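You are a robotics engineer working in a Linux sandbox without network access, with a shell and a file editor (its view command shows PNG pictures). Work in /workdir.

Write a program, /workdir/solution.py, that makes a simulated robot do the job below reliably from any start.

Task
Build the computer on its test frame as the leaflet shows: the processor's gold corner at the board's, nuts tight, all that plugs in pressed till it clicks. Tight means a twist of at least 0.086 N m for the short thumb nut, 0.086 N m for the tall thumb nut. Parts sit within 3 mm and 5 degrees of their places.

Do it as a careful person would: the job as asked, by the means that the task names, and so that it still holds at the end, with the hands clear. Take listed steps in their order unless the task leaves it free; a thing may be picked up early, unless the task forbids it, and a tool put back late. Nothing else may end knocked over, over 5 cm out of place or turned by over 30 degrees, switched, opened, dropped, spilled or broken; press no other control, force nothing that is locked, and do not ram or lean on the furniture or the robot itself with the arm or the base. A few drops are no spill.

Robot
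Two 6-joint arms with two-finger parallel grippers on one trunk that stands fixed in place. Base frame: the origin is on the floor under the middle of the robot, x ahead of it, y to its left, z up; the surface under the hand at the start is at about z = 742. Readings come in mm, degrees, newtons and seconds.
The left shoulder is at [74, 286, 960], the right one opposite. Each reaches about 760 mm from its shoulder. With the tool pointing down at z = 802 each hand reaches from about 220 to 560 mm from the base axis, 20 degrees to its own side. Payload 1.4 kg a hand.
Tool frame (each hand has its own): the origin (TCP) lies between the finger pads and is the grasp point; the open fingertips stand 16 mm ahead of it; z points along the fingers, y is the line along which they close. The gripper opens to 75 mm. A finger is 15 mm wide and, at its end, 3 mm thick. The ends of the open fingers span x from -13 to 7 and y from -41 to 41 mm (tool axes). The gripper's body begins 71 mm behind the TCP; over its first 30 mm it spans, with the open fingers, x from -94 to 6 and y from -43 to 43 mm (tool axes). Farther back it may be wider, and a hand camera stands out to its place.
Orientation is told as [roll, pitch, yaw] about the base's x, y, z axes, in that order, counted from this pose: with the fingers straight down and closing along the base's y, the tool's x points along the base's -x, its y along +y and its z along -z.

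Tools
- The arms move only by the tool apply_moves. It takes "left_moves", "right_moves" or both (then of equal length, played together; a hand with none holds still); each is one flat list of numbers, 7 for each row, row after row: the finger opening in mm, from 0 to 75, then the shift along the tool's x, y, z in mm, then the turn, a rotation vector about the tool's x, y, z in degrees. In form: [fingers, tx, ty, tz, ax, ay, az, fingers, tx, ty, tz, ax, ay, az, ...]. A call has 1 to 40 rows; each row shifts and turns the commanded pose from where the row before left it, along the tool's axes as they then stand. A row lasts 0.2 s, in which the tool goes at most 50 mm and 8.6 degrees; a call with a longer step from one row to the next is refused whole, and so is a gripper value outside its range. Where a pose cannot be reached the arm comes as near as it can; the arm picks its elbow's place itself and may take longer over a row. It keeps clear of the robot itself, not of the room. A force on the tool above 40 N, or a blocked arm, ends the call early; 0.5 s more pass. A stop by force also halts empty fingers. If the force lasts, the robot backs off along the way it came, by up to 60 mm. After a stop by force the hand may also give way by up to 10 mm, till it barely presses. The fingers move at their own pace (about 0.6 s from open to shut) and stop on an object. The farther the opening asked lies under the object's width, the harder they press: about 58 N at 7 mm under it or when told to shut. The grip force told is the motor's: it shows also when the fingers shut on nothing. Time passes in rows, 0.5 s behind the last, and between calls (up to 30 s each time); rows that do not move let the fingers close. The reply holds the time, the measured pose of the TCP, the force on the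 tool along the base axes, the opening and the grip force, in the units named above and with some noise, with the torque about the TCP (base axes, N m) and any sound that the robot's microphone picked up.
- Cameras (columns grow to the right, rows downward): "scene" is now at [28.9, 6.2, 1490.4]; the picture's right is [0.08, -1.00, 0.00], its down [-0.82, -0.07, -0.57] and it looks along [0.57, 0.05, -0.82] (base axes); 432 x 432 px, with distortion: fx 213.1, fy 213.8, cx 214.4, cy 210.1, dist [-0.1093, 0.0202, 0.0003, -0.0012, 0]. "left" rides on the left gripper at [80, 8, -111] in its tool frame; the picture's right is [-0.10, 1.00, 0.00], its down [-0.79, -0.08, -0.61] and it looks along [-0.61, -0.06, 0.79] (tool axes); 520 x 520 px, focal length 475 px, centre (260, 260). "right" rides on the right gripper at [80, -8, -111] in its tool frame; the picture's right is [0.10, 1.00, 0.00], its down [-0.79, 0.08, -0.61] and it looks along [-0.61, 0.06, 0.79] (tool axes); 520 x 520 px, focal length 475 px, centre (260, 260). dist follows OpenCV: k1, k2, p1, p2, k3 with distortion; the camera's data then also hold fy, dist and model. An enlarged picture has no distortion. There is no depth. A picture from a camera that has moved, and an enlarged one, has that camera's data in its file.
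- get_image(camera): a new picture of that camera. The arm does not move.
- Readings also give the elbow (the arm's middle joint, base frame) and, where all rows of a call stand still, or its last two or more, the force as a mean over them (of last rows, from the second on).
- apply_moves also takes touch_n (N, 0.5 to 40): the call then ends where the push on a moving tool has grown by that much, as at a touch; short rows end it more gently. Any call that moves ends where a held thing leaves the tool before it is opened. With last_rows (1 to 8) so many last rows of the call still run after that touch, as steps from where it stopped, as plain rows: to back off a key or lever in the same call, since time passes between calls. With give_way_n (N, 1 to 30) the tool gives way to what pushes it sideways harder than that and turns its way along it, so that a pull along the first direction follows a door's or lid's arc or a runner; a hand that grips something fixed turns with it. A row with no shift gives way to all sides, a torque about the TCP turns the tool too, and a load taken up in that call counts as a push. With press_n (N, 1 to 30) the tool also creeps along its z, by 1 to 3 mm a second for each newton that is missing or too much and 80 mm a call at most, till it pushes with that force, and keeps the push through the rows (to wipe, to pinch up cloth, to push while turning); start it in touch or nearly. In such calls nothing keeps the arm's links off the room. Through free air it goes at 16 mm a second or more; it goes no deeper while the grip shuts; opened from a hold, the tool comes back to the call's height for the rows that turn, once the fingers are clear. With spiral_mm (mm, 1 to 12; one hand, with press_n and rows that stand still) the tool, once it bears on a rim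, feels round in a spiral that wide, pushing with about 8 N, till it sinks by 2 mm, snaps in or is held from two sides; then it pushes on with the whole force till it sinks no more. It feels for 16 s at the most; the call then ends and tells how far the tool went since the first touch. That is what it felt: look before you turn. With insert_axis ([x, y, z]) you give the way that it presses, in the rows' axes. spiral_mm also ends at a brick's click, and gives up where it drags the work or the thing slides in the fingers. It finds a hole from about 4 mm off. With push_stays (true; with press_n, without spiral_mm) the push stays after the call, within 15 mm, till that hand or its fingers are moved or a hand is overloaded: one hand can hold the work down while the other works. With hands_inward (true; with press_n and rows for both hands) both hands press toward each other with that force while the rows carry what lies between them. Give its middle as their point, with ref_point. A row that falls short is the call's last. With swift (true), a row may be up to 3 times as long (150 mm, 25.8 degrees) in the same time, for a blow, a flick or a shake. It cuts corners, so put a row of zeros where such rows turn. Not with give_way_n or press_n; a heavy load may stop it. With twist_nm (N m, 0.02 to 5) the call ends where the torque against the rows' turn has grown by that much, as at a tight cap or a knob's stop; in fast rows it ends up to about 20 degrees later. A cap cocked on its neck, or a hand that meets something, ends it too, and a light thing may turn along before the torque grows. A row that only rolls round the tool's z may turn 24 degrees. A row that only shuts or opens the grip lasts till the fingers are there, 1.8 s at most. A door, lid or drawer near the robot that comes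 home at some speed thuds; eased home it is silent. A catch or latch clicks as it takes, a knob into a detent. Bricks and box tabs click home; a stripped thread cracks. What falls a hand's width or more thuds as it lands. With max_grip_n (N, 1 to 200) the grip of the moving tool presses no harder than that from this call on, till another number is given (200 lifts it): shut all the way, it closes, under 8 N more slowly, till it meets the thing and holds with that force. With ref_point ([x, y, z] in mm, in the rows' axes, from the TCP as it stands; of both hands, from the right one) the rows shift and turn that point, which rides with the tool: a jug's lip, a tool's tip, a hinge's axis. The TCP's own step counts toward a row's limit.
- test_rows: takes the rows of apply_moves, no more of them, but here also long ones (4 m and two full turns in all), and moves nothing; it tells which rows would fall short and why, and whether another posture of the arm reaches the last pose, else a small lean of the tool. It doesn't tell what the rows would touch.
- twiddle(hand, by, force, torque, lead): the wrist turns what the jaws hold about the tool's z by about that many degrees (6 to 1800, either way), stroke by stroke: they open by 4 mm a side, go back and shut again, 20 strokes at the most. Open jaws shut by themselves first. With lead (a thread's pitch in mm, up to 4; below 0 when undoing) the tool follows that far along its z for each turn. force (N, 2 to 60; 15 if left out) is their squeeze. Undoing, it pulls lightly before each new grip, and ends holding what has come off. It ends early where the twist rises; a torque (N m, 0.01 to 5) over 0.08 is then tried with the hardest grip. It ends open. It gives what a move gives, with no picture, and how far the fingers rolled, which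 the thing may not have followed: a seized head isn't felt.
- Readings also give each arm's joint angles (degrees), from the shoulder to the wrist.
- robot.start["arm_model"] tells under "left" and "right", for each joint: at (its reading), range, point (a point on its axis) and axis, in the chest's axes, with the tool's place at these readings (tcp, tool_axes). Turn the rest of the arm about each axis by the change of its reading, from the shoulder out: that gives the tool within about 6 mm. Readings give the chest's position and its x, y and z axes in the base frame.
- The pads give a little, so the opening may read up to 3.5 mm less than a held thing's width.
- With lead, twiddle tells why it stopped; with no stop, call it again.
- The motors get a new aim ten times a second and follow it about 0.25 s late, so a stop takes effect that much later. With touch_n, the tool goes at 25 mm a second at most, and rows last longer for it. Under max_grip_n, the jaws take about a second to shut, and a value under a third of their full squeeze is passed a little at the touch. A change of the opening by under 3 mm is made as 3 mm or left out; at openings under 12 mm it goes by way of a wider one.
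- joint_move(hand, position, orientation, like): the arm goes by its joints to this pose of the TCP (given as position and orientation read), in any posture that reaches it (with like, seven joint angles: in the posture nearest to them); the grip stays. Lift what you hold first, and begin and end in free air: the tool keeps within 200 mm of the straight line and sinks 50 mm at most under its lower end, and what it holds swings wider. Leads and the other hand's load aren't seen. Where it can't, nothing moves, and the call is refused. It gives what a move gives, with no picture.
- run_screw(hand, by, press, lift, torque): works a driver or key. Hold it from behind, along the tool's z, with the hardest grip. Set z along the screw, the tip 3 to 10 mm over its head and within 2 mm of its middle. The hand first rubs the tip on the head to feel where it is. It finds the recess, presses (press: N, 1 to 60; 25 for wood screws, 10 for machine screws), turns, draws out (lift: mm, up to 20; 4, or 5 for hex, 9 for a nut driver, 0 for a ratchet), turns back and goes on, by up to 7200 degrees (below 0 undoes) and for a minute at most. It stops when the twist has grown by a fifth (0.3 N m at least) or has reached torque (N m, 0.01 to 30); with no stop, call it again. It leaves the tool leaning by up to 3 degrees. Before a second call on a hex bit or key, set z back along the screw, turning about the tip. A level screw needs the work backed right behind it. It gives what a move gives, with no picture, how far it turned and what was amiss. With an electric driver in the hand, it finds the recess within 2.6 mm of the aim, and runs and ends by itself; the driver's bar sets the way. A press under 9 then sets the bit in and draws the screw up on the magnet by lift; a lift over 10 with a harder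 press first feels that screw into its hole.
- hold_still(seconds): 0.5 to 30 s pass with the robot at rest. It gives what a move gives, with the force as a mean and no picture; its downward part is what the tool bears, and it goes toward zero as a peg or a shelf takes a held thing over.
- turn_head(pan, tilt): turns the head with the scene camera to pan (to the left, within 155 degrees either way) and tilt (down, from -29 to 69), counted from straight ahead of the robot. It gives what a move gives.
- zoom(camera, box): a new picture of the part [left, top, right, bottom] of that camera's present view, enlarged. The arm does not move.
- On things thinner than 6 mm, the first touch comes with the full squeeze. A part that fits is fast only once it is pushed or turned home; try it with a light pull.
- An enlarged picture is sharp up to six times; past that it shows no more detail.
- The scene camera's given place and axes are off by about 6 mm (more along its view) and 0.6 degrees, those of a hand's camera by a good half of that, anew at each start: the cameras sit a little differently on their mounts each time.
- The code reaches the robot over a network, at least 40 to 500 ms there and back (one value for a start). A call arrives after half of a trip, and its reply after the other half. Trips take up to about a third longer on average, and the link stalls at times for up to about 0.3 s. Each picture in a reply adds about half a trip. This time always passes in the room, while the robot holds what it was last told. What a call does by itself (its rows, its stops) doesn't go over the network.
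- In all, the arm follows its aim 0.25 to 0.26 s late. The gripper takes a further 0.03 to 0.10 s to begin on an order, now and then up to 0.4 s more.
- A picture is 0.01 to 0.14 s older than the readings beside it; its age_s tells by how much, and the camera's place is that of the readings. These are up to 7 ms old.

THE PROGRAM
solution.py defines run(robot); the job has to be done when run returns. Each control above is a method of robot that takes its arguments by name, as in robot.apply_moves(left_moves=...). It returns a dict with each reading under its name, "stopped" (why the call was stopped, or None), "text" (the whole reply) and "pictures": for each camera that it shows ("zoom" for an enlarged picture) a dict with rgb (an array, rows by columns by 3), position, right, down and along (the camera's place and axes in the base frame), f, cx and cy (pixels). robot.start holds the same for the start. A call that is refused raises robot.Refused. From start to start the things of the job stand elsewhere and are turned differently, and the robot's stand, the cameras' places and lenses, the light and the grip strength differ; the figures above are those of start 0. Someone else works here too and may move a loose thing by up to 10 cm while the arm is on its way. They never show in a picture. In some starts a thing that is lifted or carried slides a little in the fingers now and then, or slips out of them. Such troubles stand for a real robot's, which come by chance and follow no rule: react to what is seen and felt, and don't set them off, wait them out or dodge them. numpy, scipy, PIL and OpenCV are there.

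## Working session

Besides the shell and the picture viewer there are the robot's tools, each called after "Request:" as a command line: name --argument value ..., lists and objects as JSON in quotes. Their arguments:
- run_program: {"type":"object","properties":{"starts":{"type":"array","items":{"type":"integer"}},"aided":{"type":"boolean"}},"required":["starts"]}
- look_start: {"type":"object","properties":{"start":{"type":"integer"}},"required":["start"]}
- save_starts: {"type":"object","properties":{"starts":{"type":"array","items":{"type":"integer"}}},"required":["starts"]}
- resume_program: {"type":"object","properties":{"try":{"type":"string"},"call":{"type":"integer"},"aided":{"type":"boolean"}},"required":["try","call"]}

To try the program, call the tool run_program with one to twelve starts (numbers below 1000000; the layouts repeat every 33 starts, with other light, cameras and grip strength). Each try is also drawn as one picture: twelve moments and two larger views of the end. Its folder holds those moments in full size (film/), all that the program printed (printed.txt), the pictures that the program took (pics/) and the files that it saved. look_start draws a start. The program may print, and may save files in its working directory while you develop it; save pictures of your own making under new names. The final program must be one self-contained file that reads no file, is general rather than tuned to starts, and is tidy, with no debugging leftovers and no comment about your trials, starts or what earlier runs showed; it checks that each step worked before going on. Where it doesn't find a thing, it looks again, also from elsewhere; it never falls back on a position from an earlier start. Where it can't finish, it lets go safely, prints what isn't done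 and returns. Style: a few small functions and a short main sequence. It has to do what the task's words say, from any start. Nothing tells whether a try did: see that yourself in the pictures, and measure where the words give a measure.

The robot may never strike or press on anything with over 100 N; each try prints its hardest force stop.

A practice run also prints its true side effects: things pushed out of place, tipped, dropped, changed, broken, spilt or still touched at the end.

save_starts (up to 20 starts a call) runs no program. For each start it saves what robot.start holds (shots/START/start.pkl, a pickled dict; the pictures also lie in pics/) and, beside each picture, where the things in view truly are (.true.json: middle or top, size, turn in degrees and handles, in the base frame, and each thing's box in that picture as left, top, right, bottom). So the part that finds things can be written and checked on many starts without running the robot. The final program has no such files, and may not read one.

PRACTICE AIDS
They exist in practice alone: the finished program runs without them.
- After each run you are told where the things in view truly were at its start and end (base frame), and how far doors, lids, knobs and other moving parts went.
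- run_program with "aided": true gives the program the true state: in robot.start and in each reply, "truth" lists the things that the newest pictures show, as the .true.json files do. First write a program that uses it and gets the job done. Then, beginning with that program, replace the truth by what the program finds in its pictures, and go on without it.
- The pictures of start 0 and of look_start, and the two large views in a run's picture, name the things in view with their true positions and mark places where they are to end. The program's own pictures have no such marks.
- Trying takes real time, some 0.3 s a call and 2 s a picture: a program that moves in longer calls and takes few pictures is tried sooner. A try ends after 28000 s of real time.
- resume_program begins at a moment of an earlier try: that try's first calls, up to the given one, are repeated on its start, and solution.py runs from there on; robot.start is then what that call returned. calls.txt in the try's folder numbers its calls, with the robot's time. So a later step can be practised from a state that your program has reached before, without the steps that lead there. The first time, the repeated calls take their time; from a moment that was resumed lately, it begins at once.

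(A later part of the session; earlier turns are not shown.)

Request:
run_program --starts '[3,11,2,10]' --aided true

```text
start 3: the program ran to its end; ended at 2318 s after 1367 calls; force stops 0; side effects: none; picture: runs/023_start3/film.png
truly, at the start (base frame, mm): test frame middle [549.0, -93.0, 758.0], turned -86.0 degrees; main board middle [569.0, 205.0, 779.0], turned -95.0 degrees; processor middle [335.0, 171.0, 758.0], turned -5.0 degrees; finned cooler middle [305.0, -438.0, 765.0], turned 37.0 degrees; power supply middle [490.0, -454.0, 788.0], turned -90.0 degrees; short thumb nut middle [267.0, 270.0, 750.0], turned 123.0 degrees; tall thumb nut middle [362.0, 288.0, 755.0], turned -106.0 degrees; memory module middle [475.0, -292.0, 766.0], turned -90.0 degrees; solid state drive middle [620.0, -293.0, 798.0], turned -90.0 degrees; aerial middle [635.0, -398.0, 802.0], turned -90.0 degrees; short thumb nut middle [273.0, 151.0, 750.0], turned -135.0 degrees; tall thumb nut middle [401.0, 194.0, 755.0], turned 92.0 degrees; memory module middle [475.0, -334.0, 766.0], turned -90.0 degrees; solid state drive middle [620.0, -338.0, 798.0], turned -90.0 degrees; graphics card middle [475.0, -381.0, 782.0], turned -90.0 degrees; cooler fan middle [340.0, -113.0, 749.0], turned -163.0 degrees
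truly, at the end (base frame, mm): test frame middle [387.0, -59.0, 758.0], turned -84.0 degrees; main board middle [387.0, -18.0, 779.0], turned -84.0 degrees; finned cooler middle [377.0, -32.0, 789.0], turned 96.0 degrees; power supply middle [404.0, -184.0, 790.0], turned -84.0 degrees; tall thumb nut middle [421.0, -27.0, 795.0], turned 61.0 degrees; memory module middle [371.0, 27.0, 783.0], turned -84.0 degrees; solid state drive middle [441.0, -130.0, 800.0], turned -84.0 degrees; aerial middle [472.0, 95.0, 816.0], turned -27.0 degrees; tall thumb nut middle [332.0, -35.0, 795.0], turned 176.0 degrees; memory module middle [382.0, -91.0, 783.0], turned -84.0 degrees; solid state drive middle [358.0, -138.0, 800.0], turned -85.0 degrees; aerial middle [501.0, -190.0, 816.0], turned 5.0 degrees; graphics card middle [371.0, 65.0, 799.0], turned -85.0 degrees; cooler fan middle [377.0, -32.0, 807.0], turned -174.0 degrees; wireless card middle [425.0, 8.0, 779.0], turned -84.0 degrees; beeper middle [434.0, -60.0, 774.0], turned 3.0 degrees

start 11: the program ran to its end; ended at 2521 s after 1354 calls; force stops 1, the hardest at 40 N; side effects: none; picture: runs/023_start11/film.png
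truly, at the start (base frame, mm): test frame middle [558.0, -45.0, 758.0], turned -91.0 degrees; main board middle [617.0, 275.0, 779.0], turned -88.0 degrees; processor middle [390.0, 211.0, 758.0], turned 2.0 degrees; finned cooler middle [359.0, -239.0, 765.0], turned -130.0 degrees; power supply middle [570.0, -404.0, 788.0], turned 91.0 degrees; short thumb nut middle [316.0, 323.0, 750.0], turned 164.0 degrees; tall thumb nut middle [475.0, 364.0, 755.0], turned -160.0 degrees; memory module middle [525.0, -242.0, 766.0], turned -90.0 degrees; solid state drive middle [670.0, -243.0, 798.0], turned -90.0 degrees; aerial middle [685.0, -348.0, 802.0], turned -90.0 degrees; short thumb nut middle [318.0, 235.0, 750.0], turned 53.0 degrees; tall thumb nut middle [444.0, 228.0, 755.0], turned -170.0 degrees; memory module middle [525.0, -284.0, 766.0], turned -90.0 degrees; solid state drive middle [670.0, -288.0, 798.0], turned -90.0 degrees; aerial middle [685.0, -403.0, 802.0], turned -90.0 degrees; graphics card middle [525.0, -331.0, 782.0], turned -90.0 degrees
truly, at the end (base frame, mm): test frame middle [439.0, -2.0, 758.0], turned -92.0 degrees; main board middle [445.0, 39.0, 779.0], turned -92.0 degrees; finned cooler middle [432.0, 27.0, 789.0], turned -92.0 degrees; power supply middle [437.0, -128.0, 790.0], turned 88.0 degrees; tall thumb nut middle [387.0, 29.0, 795.0], turned -62.0 degrees; memory module middle [435.0, 85.0, 783.0], turned -93.0 degrees; solid state drive middle [482.0, -80.0, 800.0], turned -92.0 degrees; aerial middle [545.0, 139.0, 816.0], turned 26.0 degrees; tall thumb nut middle [477.0, 25.0, 795.0], turned 46.0 degrees; memory module middle [430.0, -33.0, 783.0], turned -93.0 degrees; solid state drive middle [398.0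, -76.0, 800.0], turned -93.0 degrees; aerial middle [532.0, -148.0, 816.0], turned -17.0 degrees; graphics card middle [441.0, 124.0, 799.0], turned -93.0 degrees; cooler fan middle [432.0, 27.0, 807.0], turned -92.0 degrees; wireless card middle [486.0, 59.0, 779.0], turned -93.0 degrees; beeper middle [485.0, -9.0, 774.0], turned 12.0 degrees

start 2: the program ran to its end; ended at 2488 s after 1280 calls; force stops 0; side effects: none; picture: runs/023_start2/film.png
truly, at the start (base frame, mm): test frame middle [429.0, 19.0, 758.0], turned 83.0 degrees; main board middle [428.0, 312.0, 779.0], turned -91.0 degrees; processor middle [197.0, 261.0, 758.0], turned -1.0 degrees; finned cooler middle [207.0, -175.0, 765.0], turned -46.0 degrees; power supply middle [390.0, -354.0, 788.0], turned -90.0 degrees; short thumb nut middle [223.0, 408.0, 756.0], turned -171.0 degrees; tall thumb nut middle [304.0, 390.0, 769.0], turned -91.0 degrees; memory module middle [375.0, -192.0, 766.0], turned -90.0 degrees; solid state drive middle [520.0, -193.0, 798.0], turned -90.0 degrees; aerial middle [535.0, -298.0, 802.0], turned -90.0 degrees; tall thumb nut middle [305.0, 309.0, 755.0], turned -177.0 degrees; memory module middle [375.0, -234.0, 766.0], turned -90.0 degrees; solid state drive middle [520.0, -238.0, 798.0], turned -90.0 degrees; aerial middle [535.0, -353.0, 802.0], turned -90.0 degrees; graphics card middle [375.0, -281.0, 782.0], turned -90.0 degrees; cooler fan middle [188.0, -359.0, 754.0], turned -103.0 degrees
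truly, at the end (base frame, mm): test frame middle [380.0, 34.0, 758.0], turned 80.0 degrees; main board middle [369.0, -5.0, 779.0], turned 80.0 degrees; finned cooler middle [383.0, 4.0, 789.0], turned -100.0 degrees; power supply middle [396.0, 159.0, 790.0], turned -100.0 degrees; short thumb nut middle [282.0, -66.0, 774.0], turned 7.0 degrees; tall thumb nut middle [338.0, 13.0, 795.0], turned 109.0 degrees; memory module middle [373.0, -52.0, 783.0], turned -100.0 degrees; solid state drive middle [347.0, 117.0, 800.0], turned -100.0 degrees; aerial middle [257.0, -92.0, 816.0], turned -99.0 degrees; memory module middle [393.0, 64.0, 783.0], turned -99.0 degrees; solid state drive middle [430.0, 103.0, 800.0], turned -100.0 degrees; aerial middle [306.0, 191.0, 816.0], turned -25.0 degrees; graphics card middle [438.0, 307.0, 755.0], turned -16.0 degrees; cooler fan middle [383.0, 4.0, 807.0], turned 81.0 degrees; wireless card middle [325.0, -20.0, 779.0], turned 80.0 degrees; beeper middle [335.0, 48.0, 774.0], turned -85.0 degrees
2 no way is free to take the short thumb nut to its seat
13 the graphics card is not seen in the hand

start 10: the program ran to its end; ended at 2680 s after 1261 calls; force stops 0; side effects: none; picture: runs/023_start10/film.png
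truly, at the start (base frame, mm): test frame middle [558.0, 152.0, 758.0], turned -88.0 degrees; main board middle [618.0, 433.0, 779.0], turned -89.0 degrees; processor middle [388.0, 376.0, 758.0], turned 1.0 degrees; finned cooler middle [358.0, 134.0, 759.0], turned -83.0 degrees; power supply middle [540.0, -204.0, 788.0], turned -90.0 degrees; short thumb nut middle [373.0, 515.0, 755.0], turned 33.0 degrees; tall thumb nut middle [454.0, 541.0, 752.0], turned 106.0 degrees; memory module middle [525.0, -42.0, 766.0], turned -90.0 degrees; solid state drive middle [670.0, -43.0, 798.0], turned -90.0 degrees; aerial middle [685.0, -148.0, 802.0], turned -90.0 degrees; short thumb nut middle [337.0, 432.0, 750.0], turned -62.0 degrees; tall thumb nut middle [480.0, 457.0, 754.0], turned 24.0 degrees; memory module middle [525.0, -84.0, 766.0], turned -90.0 degrees; solid state drive middle [670.0, -88.0, 798.0], turned -90.0 degrees; aerial middle [685.0, -203.0, 802.0], turned -90.0 degrees; graphics card middle [525.0, -131.0, 782.0], turned -90.0 degrees
truly, at the end (base frame, mm): test frame middle [433.0, 163.0, 758.0], turned -88.0 degrees; main board middle [436.0, 204.0, 779.0], turned -88.0 degrees; finned cooler middle [424.0, 192.0, 789.0], turned 92.0 degrees; power supply middle [442.0, 37.0, 790.0], turned -88.0 degrees; tall thumb nut middle [380.0, 190.0, 795.0], turned -6.0 degrees; memory module middle [422.0, 249.0, 783.0], turned -88.0 degrees; solid state drive middle [483.0, 89.0, 800.0], turned -88.0 degrees; aerial middle [527.0, 312.0, 816.0], turned 151.0 degrees; short thumb nut middle [361.0, 155.0, 774.0], turned 167.0 degrees; tall thumb nut middle [470.0, 193.0, 795.0], turned 61.0 degrees; memory module middle [427.0, 132.0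, 783.0], turned -88.0 degrees; solid state drive middle [399.0, 86.0, 800.0], turned -87.0 degrees; aerial middle [538.0, 25.0, 816.0], turned -27.0 degrees; graphics card middle [425.0, 288.0, 799.0], turned -88.0 degrees; cooler fan middle [424.0, 192.0, 807.0], turned 2.0 degrees; wireless card middle [475.0, 227.0, 779.0], turned 92.0 degrees
```

```bash
cd /workdir; python exp/sum.py 023_start3 023_start11 023_start2 023_start10; for s in 3 11 2 10; do echo == $s; grep -E "TROUBLE|FAILED" runs/023_start$s/trace.txt | cut -c1-300; done
```

```text
023_start3 start | 0:main@84 l...... NOGO@129 l. | 1:sn@152 lr. | 2:sn@259 l MISS@276 l MISS@312 l MISS@359 lr... | 3:proc@509 l. | 4:beep@538 lr MISS@574 llr.<snap> | 5:wire@635 l.<snap> | 6:coin@664 l..<snap> | 7:memo@695 r.<snap> | 8:memo@723 r......<snap> | 9:finn@783 r.. | 10:tn@820 lr. | 11:tn@929 lr.. | 12:cool@1041 r...<snap> | 13:grap@1082 r.<snap> | 14:powe@1115 r. | 15:soli@1156 r.<snap> | 16:soli@1188 r...... NOGO@1237 r.<snap> | 17:boot@1259 l.<snap> | 18:aeri@1291 r...<snap> | 19:aeri@1331 r..<snap> | 20:end@1367 

023_start11 start | 0:main@129 l. | 1:sn@157 l FORCE@175 l.. | 2:sn@294 lr.. NOSIT@353 | 3:proc@433 l. | 4:beep@463 lr.<snapstopssofar:1,thehardestat40N> | 5:wire@512 l.<snapstopssofar:1,thehardestat40N> | 6:coin@540 l..<snapstopssofar:1,thehardestat40N> | 7:memo@582 r.<snapstopssofar:1,thehardestat40N> | 8:memo@611 r.<snapstopssofar:1,thehardestat40N> | 9:finn@640 r. | 10:tn@673 lr. | 11:tn@789 lr. | 12:cool@904 r.<snapstopssofar:1,thehardestat40N> | 13:grap@938 r.<snapstopssofar:1,thehardestat40N> | 14:powe@971 r. | 15:soli@1010 r...... NOGO@1065 r.<snapstopssofar:1,thehardestat40N> | 16:soli@1084 r.<snapstopssofar:1,thehardestat40N> | 17:boot@1114 l.<snapstopssofar:1,thehardestat40N> | 18:aeri@1144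 rl MISS@1156 r...... NOGO@1223 rl...... NOGO@1275 l.<snapstopssofar:1,thehardestat40N> | 19:aeri@1319 r.<snapstopssofar:1,thehardestat40N> | 20:end@1354 

023_start2 start | 0:main@56 l.. | 1:sn@87 llr. | 2:sn@218 NOWAY@243 NOWAY@257 NOWAY@269 NOWAY@294 NOWAY@307 | 3:proc@319 ll. | 4:beep@374 rl.<snap> | 5:wire@427 l.<snap> | 6:coin@458 l.<snap> | 7:memo@489 r.<snap> | 8:memo@517 r.<snap> | 9:finn@548 r. | 10:tn@583 l...... NOGO@630 l.. | 11:tn@713 l. | 12:cool@805 r.<snap> | 13:grap@841 rllr the graphics card is not seen @908 lr the graphics card is not seen @918 lr the graphics card is not seen @928 lr the graphics card is not seen @956 lr the graphics card is not seen @966 | 14:powe@976 r REACH@1002 r. | 15:soli@1026 r.....<snap> | 16:soli@1083 r....<snap> | 17:boot@1134 l......<snap> | 18:aeri@1202 r.....<snap> | 19:aeri@1246 r.<snap> | 20:end@1280 

023_start10 start | 0:main@82 l. | 1:sn@114 l. | 2:sn@207 l...... | 3:proc@316 l. | 4:beep@344 ll..<snap><pop><snap> | 5:wire@407 l.<snap> | 6:coin@438 l....<snap> | 7:memo@492 l.<snap> | 8:memo@522 r.<snap> | 9:finn@554 l. | 10:tn@592 l...... NOGO@642 l. | 11:tn@725 lr. | 12:cool@834 l.<snap> | 13:grap@876 rlrl.<snap> | 14:powe@970 r. | 15:soli@1012 r...... NOGO@1063 r.<snap> | 16:soli@1083 r..<snap> | 17:boot@1116 l.<snap> | 18:aeri@1150 rl....<snap> | 19:aeri@1214 r....<snap> | 20:end@1261 

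== 3
129 t221 TROUBLE the main board did not go into its seat
276 t500 TROUBLE the fingers missed the short thumb nut
312 t537 TROUBLE the fingers missed the short thumb nut
359 t578 TROUBLE the fingers missed the short thumb nut
574 t972 TROUBLE the fingers missed the beeper
1237 t2102 TROUBLE the solid state drive did not go into its seat
== 11
175 t343 TROUBLE stopped in row 1 (left hand): the force on the tool passed its limit at 40 N (the readings are from after the stop); the commanded pose is now the measured one
353 t658 TROUBLE the short thumb nut does not sit
1065 t2033 TROUBLE the solid state drive did not go into its seat
1156 t2201 TROUBLE the fingers missed the aerial
1223 t2293 TROUBLE the aerial did not go into its seat
1275 t2369 TROUBLE the aerial did not go into its seat
== 2
243 t529 TROUBLE no way is free to take the short thumb nut to its seat
257 t544 TROUBLE no way is free to take the short thumb nut to its seat
269 t554 TROUBLE no way is free to take the short thumb nut to its seat
294 t614 TROUBLE no way is free to take the short thumb nut to its seat
307 t625 TROUBLE no way is free to take the short thumb nut to its seat
307 t625 FAILED 2 no way is free to take the short thumb nut to its seat
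630 t1209 TROUBLE the tall thumb nut did not go into its seat
908 t1840 TROUBLE the graphics card is not seen in the hand
918 t1863 TROUBLE the graphics card is not seen in the hand
928 t1885 TROUBLE the graphics card is not seen in the hand
956 t1944 TROUBLE the graphics card is not seen in the hand
966 t1966 TROUBLE the graphics card is not seen in the hand
966 t1966 FAILED 13 the graphics card is not seen in the hand
1002 t2038 TROUBLE a pose was out of reach
== 10
642 t1364 TROUBLE the tall thumb nut did not go into its seat
1063 t2304 TROUBLE the solid state drive did not go into its seat
```

View /workdir/runs/023_start3/film.png

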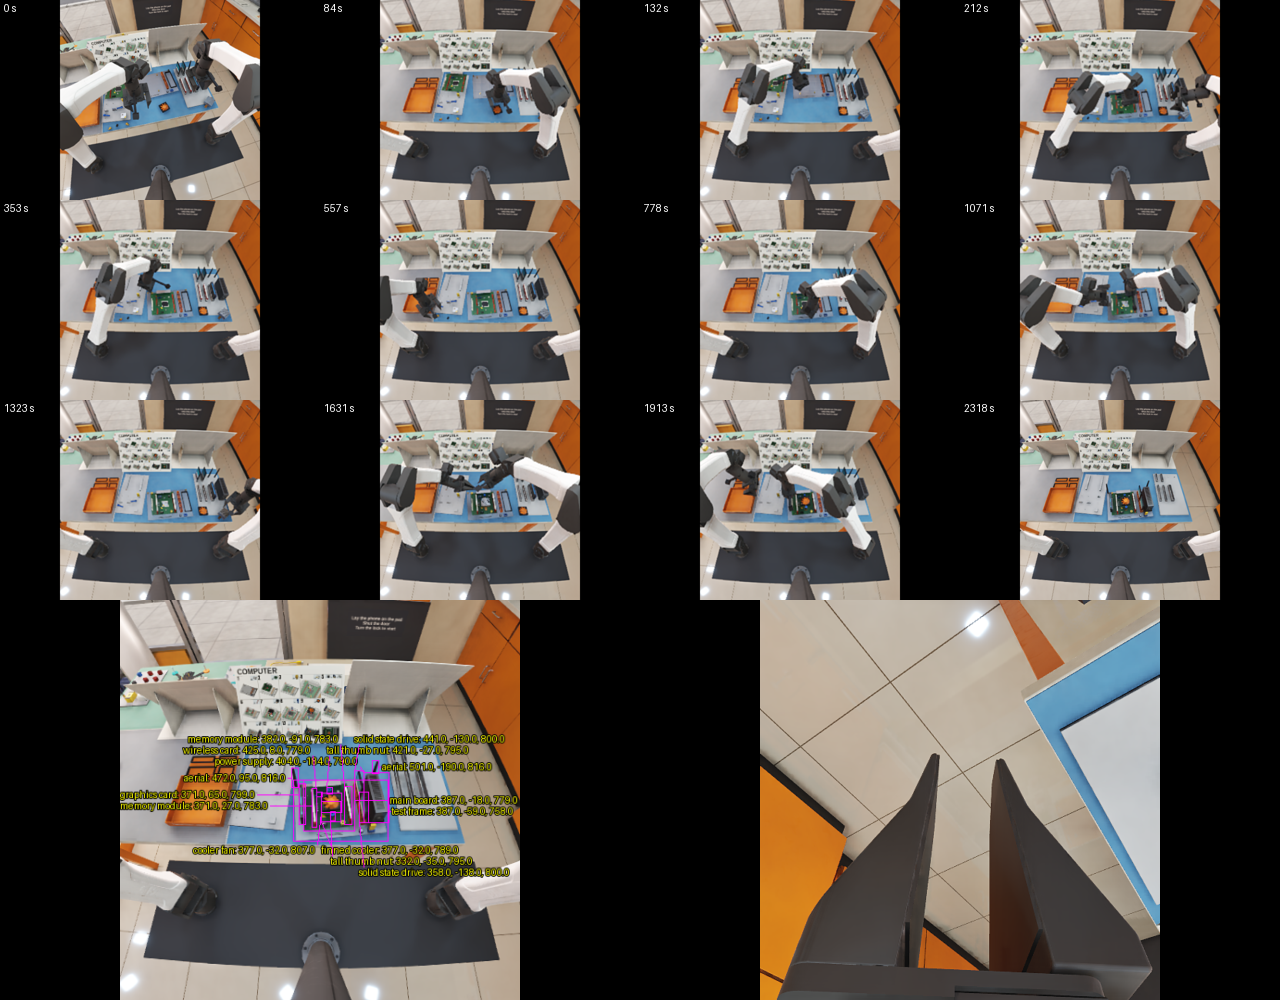

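```bash
cd /workdir; cat exp/tr.sh; W=200 bash exp/tr.sh 023_start2 218 260 2 | head -80
```

```text
# tr.sh run [from] [to] [level]   level 0: notes only, 1: + moves, 2: + fits
awk -v a=${2:-0} -v b=${3:-99999} -v l=${4:-0} '$1>=a && $1<=b { if ($3=="~" && l<2 && !($0 ~ / 0\.0 \[/ && l==1)) next; if ($3=="." && l<1 && $0 !~ /stop|ound|reach|twid/) next; print }' /workdir/runs/$1/trace.txt | sed -e "s/ [a-z]* joints allow[^]]*]//g; s/\[ */[/g; s/  */ /g; s/\. / /g; s/\.\]/]/g; s/ \]/]/g; s/-0 /0 /g; s/ apply//; s/np\.[a-z]*64//g" | cut -c1-${W:-200}
218 t476  r n3 p[286.5 -62.9 834.7] F[5 4 -2.4] g29.9
218 t476 STEP 2 short thumb nut
218 t476 STATE 2
219 t485  r n40 p[166.2 -515.7 995.6] F[3 -3.7 1.7] g29.9
220 t486  r n3 p[152.3 -517.1 1000.8] F[-0.9 0.8 -1.3] g29.9
221 t492  l n27 p[591.3 381.8 809.1] F[-1.6 0 1.7] g74.8
224 t501  l n38 p[603.6 351.9 810] F[-5.2 0.9 2] g74.8
227 t512  l n28 p[150.4 519.1 999.6] F[1.5 1.7 0.6] g74.8
237 t512 ~ 0 left tray 0.62 [0 0 -0.1 0 0 -0] 0.1s
237 t512 ~ 0 right tray 0.52 [0.4 1.7 0.1 0 0 0.2] 0.1s
237 t512 ~ 0 frame 0.53 [-0.1 0 -0.1 0 0 0] 0.1s
238 t522  l n16 p[201.8 326.1 816.5] F[0 0.8 2.9] g74.8
239 t522 ~ 239 left tray 0.5 [-2.3 -0.7 0.3 0.1 0.2 0.1] 0.1s
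241 t529  l n25 p[217.5 235.7 842.3] F[0.2 -0.2 1] g74.8
242 t529 ~ 242 left tray 0.46 [-0.4 0.7 0 0.1 0.2 -0.1] 0.1s
243 t529 ~ 243 short thumb nut 0.46 [-0.1 0.8 -0.6 0.3 3.2 0.1] 0.1s
243 t529 TROUBLE no way is free to take the short thumb nut to its seat
244 t536  l n1 p[217.7 234.9 841.7] F[-0.4 0.7 -0.1] g74.8
245 t537  r n1 p[152.1 -518.1 1001.3] F[0.6 -0.2 -0.8] g29.9
246 t538  l n3 p[218.2 235.4 881.4] F[-0.6 -1 -2.7] g74.8
247 t544  l n26 p[150.3 520.8 1002.8] F[0.6 -0.6 -0.7] g74.8
257 t544 ~ 0 left tray 0.62 [0 0 0 0 0 -0] 0.1s
257 t544 ~ 0 right tray 0.52 [0 0 0 0 0 -0] 0.1s
257 t544 ~ 0 frame 0.53 [0 0 0 0 0 0] 0.1s
257 t544 TROUBLE no way is free to take the short thumb nut to its seat
258 t553  l n1 p[150.3 521 1003.1] F[0.3 -0.8 -0.4] g74.8
259 t554  r n1 p[152.1 -518.1 1001.4] F[0.4 -0.3 -0.1] g29.9
```

```bash
cd /workdir; cat src/75_plan.py
```

```text
# ---------------------------------------------------------------- choosing how to hold and carry a part

PAD = grid(-4.5, 5, -9, TIP - 1, 1.5)[:, [0, 2, 1]]
Hold = collections.namedtuple('Hold', 'arm tool width')  # the tool's pose is in the part's axes
Way = collections.namedtuple('Way', 'cost holds goal meeting', defaults=(None, None, None))


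@functools.cache
def holds(kind):
    """The ways to hold a kind of part: the tool's poses in the part's axes, the widths there and how poor each hold is."""
    found = []
    for point, axis, width in kind.pinches:
        fingers = np.concatenate(hand_dots(width + 1.5)[:2] + (PALM_DOTS,))
        for angle, way, bite in itertools.product(range(0, 360, 5), (1, -1), (0, 2, 4, 7, 11)):
            along = apply(turn(*axis * angle), np.roll(axis, 1))
            if (kind.ups @ along).min() > -.5:
                continue
            pose = shift(*(point - (TIP - bite) * along))
            pose[:3, :3] = np.c_[np.cross(way * axis, along), way * axis, along]
            touch = apply(pose, PAD)[np.all([kind.within(apply(pose, PAD + s * (width / 2 - .8) * Y)) for s in (1, -1)], 0)]
            if len(touch) > 3 and not kind.within(apply(pose, fingers)).any():
                found.append((pose, width, 10 / len(touch) + 100 / len(touch) ** 2 + bite / 40 + norm((touch.mean(0) - kind.middle)[:2]) / 40))
    return tuple(map(np.array, zip(*found)))


def reach_cost(arm, poses, heights, gaps):
    """The cost of having the tool at each of these poses, and of lifting it from there."""
    cost = 3 * (1 + poses[:, 2, 2]) + np.maximum(*(strain(arm.joints_at(shift(z=z) @ poses)) for z in (0, 50)))
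    for gap in gaps:
        cost[cost < 6] += heights.squeeze(poses[cost < 6], gap) / len(gaps)
    return np.where(cost < 6, cost, np.inf)


def fitting_cost(arm, kind, seat, poses, heights):
    """The cost of fitting a part with the tool in each of these poses: for a poor view of its foot and for a poor push."""
    cameras, foot = poses @ arm.camera.local, seat[:3, 3] + (kind.entry + 2) * Z
    sight = unit(foot - cameras[:, :3, 3])
    cost = (1.5 * heights.sight(foot[None], cameras[:, :3, 3])[1] + 1.5 * ((sight * cameras[:, :3, 2]).sum(1) < .9)
            + (.3 - norm(sight[:, :2], axis=1)).clip(0) * kind.middle[2] / 5)
    if not kind.clicks:
        return cost
    joints = arm.joints_at(poses)
    give = lead(arm.side, joints, -27 * Z, foot)
    aims = chain(arm.side, joints + give)[0]
    body = distance_to(CHEST, BODY_DOTS[::3] @ aims[:, :3, :3].transpose(0, 2, 1) + aims[:, None, :3, 3]).min(1)
    return (cost + ((abs(give).max(1) - 10).clip(0) / 3) ** 2 + strain(joints + give).clip(max=4) + (8 - body).clip(0, 16) / 4
            + norm((poses @ np.r_[0, 0, TIP - 4, 1] - seat[:, 3])[:, :2], axis=1) / 30)


def options(arm, kind, tools, widths, pose, heights, seated=False):
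    """For each hold, the cost of having the part in this pose with it, and the turn of the part that suits it best."""
    poses = pose @ kind.turns[:, None] @ tools
    askew = abs(poses[..., 2, 1])
    upright, cost = (poses[..., 2, 2] < -.5) & (askew < (.3 if len(kind.turns) > 4 else .6)), np.full(poses.shape[:2], np.inf)
    for width in np.unique(widths):
        chosen = upright & (widths == width)
        cost[chosen] = reach_cost(arm, poses[chosen], heights, (opening_for(width), width)) + 5 * askew[chosen]
    if seated and np.isfinite(cost).any():
        cost[np.isfinite(cost)] += fitting_cost(arm, kind, pose, poses[np.isfinite(cost)], heights)
    return cost.min(0), kind.turns[cost.argmin(0)]


def clearance(first, first_gap, second, second_gap, every=1):
    """For pairs of tool poses, how far the two grippers are from each other; less for their bodies than for their tips."""
    room = np.inf
    for step, gap, other_gap in ((inv(first) @ second, second_gap, first_gap), (inv(second) @ first, first_gap, second_gap)):
        for points, spare in zip(hand_dots(gap), (0, 3, 10)):
            moved = np.float32(points[::every]) @ np.float32(step[:, :3, :3]).transpose(0, 2, 1) + np.float32(step[:, None, :3, 3])
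            moved[..., 1] = abs(moved[..., 1])
            room = np.minimum(room, np.minimum(distance_to(PALM + WRIST, moved), distance_to(FINGER, moved - other_gap / 2 * Y)).min(1) - spare)
    return room


def meeting_for(giver, taker, kind, heights):
    """The cost and the part's pose for passing it from one hold to the other."""
    poses = np.tile(np.eye(4), (4000, 1, 1))
    poses[:, :3, :3] = Rotation.random(len(poses), 0).as_matrix()
    poses[:, :3, 3] = np.random.default_rng(0).uniform((340, -60, 880), (440, 60, 950), (len(poses), 3)) - poses[:, :3, :3] @ kind.middle
    cost = (1 - poses[:, 2, 2]) * norm(kind.middle) / 40
    for hold in (giver, taker):
        tools = poses @ hold.tool
        inward = -tools[:, 1, 2] * SIDE[hold.arm.side]
        cost += np.where(inward > .3, 1 - inward + tools[:, 2, 2].clip(0) * 2, np.inf)
        for back in (0, 100):
            cost += strain(hold.arm.joints_at(tools @ shift(z=-back))) / 2
            free = np.flatnonzero(cost < 6)
            cost[free[heights.headroom(tools[free] @ shift(z=-back), BODY_DOTS, 18) < 25]] = np.inf
    cost += np.where(apart(*((hold.arm.shoulder, poses @ hold.tool) for hold in (giver, taker))) > 140, 0, np.inf)
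    return (cost.min(), poses[cost.argmin()]) if cost.min() < 6 else (np.inf, None)


class Planner:
    """Finds the best way to bring one part to a pose: in one hand, from hand to hand, or by setting it down on the way.

    After trouble, its liking for the holds varies at random, and it tires of the hold that a hand may already have."""

    def __init__(self, bench, part, seat=None):
        self.bench, self.part, self.kind, self.heights, self.known = bench, part, part.kind, bench.heights(part, *bench.arms), {}
        self.start, self.seat, (self.tools, self.widths, self.poor) = part.pose(), seat, holds(part.kind)
        whim = np.random.default_rng(bench.attempt).normal(size=(3, 4)) * (1.5, 1.5, 1.5, .05)
        self.poor = self.poor + .5 * min(bench.attempt, 3) * (1 + np.sin((self.tools[:, :3] * whim).sum((1, 2))))
        if part.holder():
            self.tools, self.widths = np.r_[self.tools, [inv(part.local) @ shift(z=-1.5)]], np.r_[self.widths, part.holder().gap + 1]
            self.poor = np.r_[self.poor, 0]

    def options(self, arm, pose):
        key, last = (arm, pose.tobytes()), np.arange(len(self.tools)) == len(holds(self.kind)[0])
        if pose is self.start and self.part.holder():
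            return np.where(last & (arm is self.part.holder()), 0, np.inf), np.tile(UP, (len(last), 1, 1))
            cost, turns = options(arm, self.kind, self.tools, self.widths, pose, self.heights, pose is self.seat)
            self.known[key] = cost + self.poor / 2 + last * (pose is self.seat) * 12 * (self.bench.attempt % 2 == 0), turns

    def direct(self, start, goal):
        ways = []
        for arm in self.bench.arms:
            (first, taken), (second, left) = self.options(arm, start), self.options(arm, goal)
            k = (first + second).argmin()
            ways.append(Way(first[k] + second[k], [Hold(arm, taken[k] @ self.tools[k], self.widths[k])], goal @ left[k] @ inv(taken[k])))
        return min(ways, key=lambda way: way.cost)

    def passed(self, start, goal, giver, taker):
        tools, widths, poor, random = self.tools, self.widths, self.poor, np.random.default_rng(0)
        (first, taken), (second, left) = self.options(giver, start), self.options(taker, goal)
        if not np.isfinite(first.min() + second.min()):
            return Way(np.inf)
        a, b = (random.choice(len(tools), 60000, p=np.exp(-c) / np.exp(-c).sum()) for c in (first, second))
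        turns = self.kind.turns[random.integers(len(self.kind.turns), size=len(a))]
        mine, yours = taken[a] @ tools[a], turns @ tools[b]
        roomy = ((mine[:, :3, 2] * yours[:, :3, 2]).sum(1) < .6) & (norm((mine - yours) @ (*WRIST_MIDDLE, 1), axis=1) > 145)
        cost = np.where(roomy & (roomy.cumsum() <= 3000), 2 + first[a] + second[b] + (poor[a] + poor[b]) / 2, np.inf)
        for every, spare in ((9, (0, 0)), (1, (0, 11)), (1, (11, 0))):
            best = np.argsort(cost)[:3000 if every > 1 else 150]
            best, before, cost = best[np.isfinite(cost[best])], cost, np.full(len(a), np.inf)
            for gaps in set(zip(widths[a[best]], widths[b[best]])):
                k = best[(widths[a[best]] == gaps[0]) & (widths[b[best]] == gaps[1])]
                room = clearance(mine[k], gaps[0] + spare[0], yours[k], gaps[1] + spare[1], every)
                cost[k] = before[k] + np.where(room > 2, 2 / room.clip(2), np.inf)
        ways = [Way(np.inf)]
        for k in np.argsort(cost)[:min(6, np.isfinite(cost).sum())]:
            pair = Hold(giver, mine[k], widths[a[k]]), Hold(taker, yours[k], widths[b[k]])
            more, meeting = meeting_for(*pair, self.kind, self.heights)
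            ways.append(Way(cost[k] + more / 2, pair, goal @ left[b[k]] @ inv(turns[k]), meeting))
        return min(ways, key=lambda way: way.cost)

    def leg(self, start, goal, bound=np.inf):
        way = self.direct(start, goal)
        for giver, taker in itertools.permutations(self.bench.arms if self.kind.weight < 3 else (), 2):
            if self.options(giver, start)[0].min() + self.options(taker, goal)[0].min() + 4 < min(way.cost, bound):
                way = min(way, self.passed(start, goal, giver, taker), key=lambda way: way.cost)
        return way

    def rests(self, kept_free=()):
        """Poses on the mat or a tray in which the part could be set down, with room round it."""
        kind, (x, y, _) = self.kind, self.bench.table.place()
        heights = Heights(self.bench.world.bodies([self.part, *self.bench.arms]) + [
            (block(-160, 160, -116, 116, 0, 9, BLACK), pose) for pose in (self.bench.frame.pose(), *kept_free)])
        places = grid(max(x + 35, 230), x + MAT_DEPTH, y - MAT_WIDTH + 35, y, 8)
        places[:, 2] = heights.at(places)
        places = places[(places[:, 2] - heights.at(places, -min(np.ptp(kind.points[:, :2]) / 2 + 8, 24)) < 1) & (places[:, 2] < TABLE_TOP + 9)]
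        far = np.sort([norm((places - arm.shoulder)[:, :2], axis=1) for arm in self.bench.arms], 0)
        for rest in kind.rests:
            for angle in np.arange(0, 360 / len(kind.turns) if abs(rest[2, 2]) > .9 else 360, 45):
                points = apply(turn(z=angle) @ rest, kind.dots) * [1, 1, 0]
                points = points[np.unique(points // 10, axis=0, return_index=True)[1]]
                cost = (far[0] - 420).clip(0) / 60 + (far[1] - 520).clip(0) / 200 + (300 - places[:, 0]).clip(0) / 60
                for margin, over, price in ((10, 1, np.inf), (18, 8, 1), (35, 15, 1), (60, 30, 1)):
                    cost += np.where(heights.at(places[:, None] + points, margin).max(1) > places[:, 2] + over, price, 0)
                for _ in range(4):
                    if np.isfinite(cost).any():
                        place = places[cost.argmin()]
                        cost[norm(places - place, axis=1) < 80] = np.inf
                        yield shift(*place) @ turn(z=angle) @ rest

    def to_seat(self):
        """The way to the seat or, if that is better, to a resting place from which the seat is easily reached."""
        start, seat, arms = self.start, self.seat, self.bench.arms
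        best = self.leg(start, seat)
        if best.cost > 10 and min(self.options(arm, seat)[0].min() for arm in arms) + 5 < best.cost:
            for rest in sorted(self.rests(), key=lambda rest: sum(
                    min(self.direct(*ends).cost, 7 + min(self.options(arm, rest)[0].min() for arm in arms)) for ends in ((start, rest), (rest, seat))))[:8]:
                first = self.leg(start, rest, best.cost - 4)
                cost = first.cost + 2 + (self.leg(rest, seat, best.cost - first.cost - 2).cost if first.cost + 4 < best.cost else np.inf)
                best = first._replace(cost=cost) if cost < best.cost else best
        if not np.isfinite(best.cost):
            raise Trouble(f'no way is free to take the {self.part.name} to its seat')
        return best

    def to_rest(self, kept_free=()):
        """The way to a resting place."""
        rests = list(self.rests(kept_free))
        best = min((self.direct(self.start, rest) for rest in rests), key=lambda way: way.cost, default=Way(np.inf))
        for rest in rests:
            best = best if np.isfinite(best.cost) else self.leg(self.start, rest)
        if not np.isfinite(best.cost):
            raise Trouble(f'there is no place for the {self.part.name}')
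        return best


def swept(bench, part, moves):
    """Whether the frame would touch a part if it were drawn by each of these moves."""
    points = apply(part.pose(), part.kind.dots[::5]) - moves[:, None, None] * np.linspace(.1, 1, 7)[:, None, None]
    return (abs(apply(inv(bench.frame.pose()), points)[..., :2]) < (162, 118)).all(-1).any((1, 2))


def best_move(bench):
    """How to draw the frame, past the trays, so that the hands reach its seats best."""
    frame, (front, _, _) = bench.frame.pose(), bench.table.place()
    seats = np.array([apply(frame @ BOARD_SEAT if on_board else frame, seat[:3, 3]) for _, on_board, seat in STEPS])
    weights = np.array([3 if kind in NUTS else 1 for kind, _, _ in STEPS])
    trays = Heights([body for tray in bench.trays for body in tray.bodies()])
    moves = np.r_[[0 * Z], grid(-260, 1, -120, 121, 6)]
    way = apply(frame, dots(FRAME[:1], 10)) + moves[:, None, None] * np.linspace(.2, 1, 5)[:, None, None]
    blocked = ((trays.at(way, 5) > TABLE_TOP).sum((1, 2)) + 9 * (way[:, -1, :, 0].min(1) < front + 3)
               + 1.5 * sum(swept(bench, part, moves) for part in bench.parts if part.solids and not part.parent))
    moved = seats + moves[:, None]
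    far = np.min([norm((moved - arm.shoulder)[..., :2], axis=2) for arm in bench.arms], 0)
    cost = (((far - 440).clip(0) ** 2 + 3 * (275 - moved[..., 0]).clip(0) ** 2) @ weights / 2000
            + norm(moves, axis=1) / 200 + moves.any(1) * (3 + 5 * blocked))
    return moves[cost.argmin()]


def handles(bench, move):
    """A hold on the frame for each hand, on either side of the line along which it is to move."""
    (tools, widths, _), frame, costs = holds(TEST_FRAME), bench.frame.pose(), []
    heights = Heights(bench.world.bodies([bench.frame, *bench.arms]) + [(FRAME[:1], pose) for pose in (frame, shift(*move) @ frame)])
    for arm in bench.arms:
        aside = apply(frame, tools[:, :3, 3] + TIP * tools[:, :3, 2]) - frame[:3, 3]
        aside = aside @ unit(np.cross(move, Z)) * SIDE[arm.side]
        cost = sum(options(arm, TEST_FRAME, tools, widths, shift(*part * move) @ frame, heights)[0] for part in (0, 1)) + 100 / aside.clip(1)
        depth = tools[:, 2, 3] + TIP * tools[:, 2, 2]
        whim = np.random.default_rng(bench.attempt).random(len(tools)) * bench.attempt
        costs.append(cost + abs(depth - np.where(widths > 12, 12, 7)) / 4 + whim)
    a, b = (np.ravel(k) for k in np.meshgrid(*(np.argsort(cost)[:60] for cost in costs)))
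    cost = costs[0][a] + costs[1][b] + np.where(clearance(tools[a], 26, tools[b], 26, 5) > 12, 0, np.inf)
    cost += (190 - apart(*((arm.shoulder, shift(*move) @ frame @ tools[k]) for arm, k in zip(bench.arms, (a, b))))).clip(0) / 8
    if not np.isfinite(cost.min()):
        raise Trouble('the hands cannot take hold of the frame')
    return [Hold(arm, tools[k[cost.argmin()]], widths[k[cost.argmin()]]) for arm, k in zip(bench.arms, (a, b))]
```

```bash
cd /workdir; cat exp/off.py exp/fake.py exp/t_fake.py exp/show.py; W=200 bash exp/tr.sh 023_start2 0 110 0 | head -60
```

```text
# offline bench from a saved state, with views of a run
exec(open('/workdir/exp/v.py').read())
def note(*a): pass
def bench_at(run,tag):
    st=pickle.load(open(f'/workdir/runs/{run}/state_{tag}.pkl','rb'))
    class Fake: start=globals()['start'](0)
    bench=Bench(Fake()); th=bench.world.things; bench.lenses=st['lenses']; bench.world.doubt=st['doubt'].copy()
    for t,d in zip(th,st['things']):
        for k,v in d.items():
            if k=='has': t.solids=(t.kind.solids if isinstance(t,Part) else SHAPES[t.name]) if v else None
            else: setattr(t,k,th[v[1]] if isinstance(v,tuple) and v[0]=='T' else v)
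    return bench
def camera_at(run,call):
    C=[int(l.split()[0]) for l in open(f'/workdir/runs/{run}/calls.txt') if l.split()[-1] in('zoom','get_image')]
    F=sorted(glob.glob(f'/workdir/runs/{run}/pics/*.png'),key=lambda f:int(os.path.basename(f).split('_')[0]))
    return F[C.index(call)-len(C)]
def view_in(bench,run,call,gap=75):
    v=viewat(run,call); arm=min(bench.arms,key=lambda a:min(1e3*(not np.isfinite(strain(joints_for(a.side,v.told@inv(MOUNT[a.side]))))),1e3)+(a.side!=side_of(run,call)))
    arm=bench.arms[side_of(run,call)=='right']; arm.take(v.told@inv(MOUNT[arm.side])); arm.gap=gap; v.pose=arm.camera.pose(); v.arm=arm; return v
def side_of(run,call):
    v=viewat(run,call); best=None
    for l in open(f'/workdir/runs/{run}/trace.txt'):
        w=l.split()
        if len(w)>5 and w[2]=='.' and int(w[0])<call:
            import re
            for s,p in re.findall(r' ([lr]) n\d+ p\[(.*?)\]',l): 
                best=best or {}; best[s]=np.array(p.split(),float)
    return {'l':'left','r':'right'}[min(best,key=lambda s:norm(best[s]-(v.told@inv(MOUNT['left']))[:3,3]))]
def note(*a): pass
def truth(s):
    out={}
    for n in('scene','left','right'):
        for t in json.load(open(f'/workdir/shots/{s}/pics/000_{n}.true.json'))['things']:
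            l=out.setdefault(t['name'],[])
            if not any(norm(np.array(t['centre'])-u['centre'])<3 for u in l): l.append(t)
    return out
def surveyed(s):
    R=pickle.load(open(f'/workdir/runs/006_start{s}/survey.pkl','rb')); pics=[r['pictures']['zoom'] for r in R[1:]]
    class Fake:
        start=globals()['start'](s); Refused=KeyError
        def turn_head(self,**k): return {}
        def get_image(self,camera): return R[0]
    b=Bench(Fake()); b.face_table()
    for a in b.arms:
        a.take(shift(150,520*SIDE[a.side],1000)@turn(z=40*SIDE[a.side])@OVER); a.aim=a.joints
    def ov(): b.view=mosaic(pics,b.head); return b.view
    b.overview=ov; survey(b); return b
def laid(s):
    L=pickle.load(open(f'/workdir/exp/lay{s}.pkl','rb'))
    class Fake: start=globals()['start'](s)
    b=Bench(Fake())
    for a in b.arms:
        a.take(shift(150,520*SIDE[a.side],1000)@turn(z=40*SIDE[a.side])@OVER); a.aim=a.joints
    for t,sol,P in zip((b.table,b.frame,*b.trays),(TABLE,FRAME,LEFT_TRAY,RIGHT_TRAY),(L['table'],L['frame'],*L['trays'])): t.solids=sol; t.local=P
    for i,(p,P) in enumerate(zip(b.parts,L['parts'])):
        if i<12: p.solids=p.kind.solids
        elif P is not None: p.put(None,P,(1,)*6,stray=True)
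    return b
# vision-free dry run of the whole job on surveyed layouts
import traceback
exec(open('exp/v.py').read()); exec(open('src/90_main.py').read()); exec(open('exp/fake.py').read())
VERB=int(os.environ.get('V',0)); TRIES=3
def note(*a):
    if a[0]=='way': OUT.append(''.join('%s%d'%(h[0][0],h[3]) for h in a[1])+'=%.0f'%a[2])
    if a[0]=='  tighten': OUT.append('T%.0f'%a[1])
    if a[0]=='  watcher' and a[1]>5.5: OUT.append('w%.0f'%a[1])
    if a[0]=='handles': OUT.append('H%s'%a[1][:2])
    if a[0]=='TROUBLE': OUT.append('TROUBLE %s'%str(a[1])[-130:])
    if VERB: print(*a)
class Sim:
    def __init__(s,b): s.b=b; s.pose={a.side:chain(a.side,a.joints)[0] for a in b.arms}; s.gap={a.side:75 for a in b.arms}; s.width={}; s.t=0; s.snap=False; s.turned=0
    def reply(s,text='',stopped=None):
        r=dict(text=text,stopped=stopped)
        for k,P in s.pose.items(): r.update({k+'_position':P[:3,3],k+'_orientation':Rotation.from_matrix(P[:3,:3]*[-1,1,-1]).as_euler('xyz',degrees=True),k+'_finger_gap':s.gap[k],k+'_contact_force':[0,0,0]})
        return r
    def apply_moves(s,**k):
        for a in s.b.arms:
            if a.side+'_moves' not in k: continue
            rows=np.reshape(k[a.side+'_moves'],(-1,7)); f=3 if k.get('swift') else 1; s.t+=len(rows)*.2+.8
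            assert len(rows)<=40 and norm(rows[:,1:4],axis=1).max()<50*f and norm(rows[:,4:],axis=1).max()<8.6*f,rows
            if k.get('twist_nm') and s.turned>2200: return s.reply('stopped: the torque grew; the commanded pose is now the measured one','torque')
            for r in rows:
                P=s.pose[a.side]=s.pose[a.side]@shift(*r[1:4])@turn(*r[4:]); s.turned+=max(r[6],0)*(r[0]==0)
                d=distance_to(CHEST,apply(P,BODY_DOTS)).min()
                if d<2: OUT.append('CHEST%.0f'%d)
                if 0<=s.gap[a.side]: 
                    near=apart((a.shoulder,P),(a.other().shoulder,s.pose[a.other().side]))
                    if near<135: OUT.append('ARMS%.0f'%near)
            s.gap[a.side]=rows[0,0] or s.width[a.side]
        t,s.snap='snap'*s.snap,False
        return s.reply(t)
_close,_stroke,_handles,_tighten=close_on,stroke,handles,tighten
def close_on(b,p,h): b.robot.width[h.arm.side]=h.width-1; _close(b,p,h)
def stroke(p,a,*r): a.bench.robot.width[a.side]=14; return _stroke(p,a,*r)
def tighten(b,*r): b.robot.turned=0; _tighten(b,*r)
def handles(b,m):
    pair=_handles(b,m); b.robot.width={h.arm.side:h.width for h in pair}; return pair
Arm.land=lambda s,poses,f,p: s.glide(*poses)
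def push(s,pose,f,p): s.bench.robot.snap=bool(f[2]<-10); s.glide(pose); return True
Arm.push=push; Bench.look=lambda s,a:1; Bench.examine=lambda *a:1; Bench.picture=lambda *a:1; World.observe=lambda *a:1; Part.turn_round=lambda *a:False
World.impose=lambda *a:None; DRAG=DRAG*0
_draw=draw_frame
def draw_frame(b,m):
    global lead
    keep=lead; lead=lambda *a:0
    try: _draw(b,m)
    finally: lead=keep
def spot(b,p,*a,**k): return bool(p.solids)
def survey(b):
    for a in b.arms: a.park()
for s in map(int,sys.argv[1:]):
    b=laid(s); b.robot=Sim(b); OUT=[]; t0=time.time()
    for p in b.parts:
        if not p.solids: p.put(None,shift(200,150,748)@p.kind.rests[1],(1,)*6,stray=True)
        elif p.stray:
            P=p.pose(); 
            if tilt_of(P)<25: P=shift(*P[:3,3])@turn(z=yaw_of(P))
            p.local=shift(z=-b.heights(p,b.chest,*b.arms).headroom(P[None],p.kind.feet,0)[0])@P
    persist(bring_frame_near,b)
    for i,(kind,on_board,seat) in enumerate(STEPS):
        part=next(p for p in b.parts if p.kind is kind and not p.fitted); OUT.append('|%d'%i); t=time.time(); parent=b.board if on_board else b.frame
        if os.environ.get('AT')==str(i): exec(open('/tmp/at.py').read()); sys.exit()
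        if os.environ.get('AT'): part.fitted=True; part.put(parent,seat,(1,)*6); continue
        try: persist(mount,b,part,parent,seat)
        except Exception as e:
            part.fitted=True; part.settle(parent,seat,(1,)*6)
            for a in b.arms: a.release(); a.lift(40); a.park()
        if time.time()-t>15: OUT.append('(%.0fs)'%(time.time()-t))
    print(s,' '.join(k for k,_ in itertools.groupby(OUT)).replace(' |','|'),'sim %.0f cpu %.0f\n'%(b.robot.t,time.time()-t0),flush=True)
# show.py run cols size call[n] ...   (n = no marks)
exec(open('/workdir/exp/v.py').read())
run,cols,size=sys.argv[1],int(sys.argv[2]),int(sys.argv[3])
if os.path.exists('/tmp/m.png'): os.remove('/tmp/m.png')
def one(c):
    r=run
    if ':' in c: r,c=c.split(':')
    return shot(r,int(c.rstrip('n')),size=size,marks=not c.endswith('n'))
sheet([one(c) for c in sys.argv[4:]],cols)
14 t10 STATE s
27 t85 handles [-56 24 0] [((10.5), array([144 , 100.1, 22.3]), 0), ((10.5), array([-144 , 100.1, 22.3]), 0)]
48 t127 lag [-10 1.9 0] [3.6 0 0] [-9.1 3.1 0] [-6 2.8 0]
56 t136 STEP 0 main board
56 t136 STATE 0
56 t136 way [('left', (44.7), array([14.5, -11.7, 17.3]), 10)] 1.96 [367.2 -1.3 764.6]
64 t153 grasp off [0.6 0.6 -0.9 0 0.1 0.1]
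68 t164 watcher 2.7 [7.7 -315 207]
72 t172 off [-3.4 -5.1 28.2 -1.2 0.6 0]
75 t175 off [1.9 2.5 10.7 0.6 -0.5 -0.2]
77 t180 pecked [-1.5 0.3 8 -0.2 -0.1 -0.3] [0 0]
79 t180 off [-0.2 -1.3 8.2 -0.3 0.4 -0.2]
80 t183 pecked [1.5 0.7 1.5 0.2 -0.5 -0.1] [0.4 0.8]
82 t183 off [2.2 0.5 0.9 0.4 -0.4 -0.1]
87 t188 seated [1.9 0.5 0.9 0.3 -0.2 -0.1]
87 t188 STEP 1 short thumb nut
87 t188 STATE 1
94 t211 way [('left', (16), array([12.3, 0 , 15]), 1)] 9.62 [446 291 756.2]
101 t230 grasp off [-0.5 0.1 -0.9 0.1 0 -0]
```

```bash
cd /workdir; rm -f /tmp/m.png; python exp/show.py 023_start2 3 400 222 223 239 240 242 243
```

```text
(no output)
```

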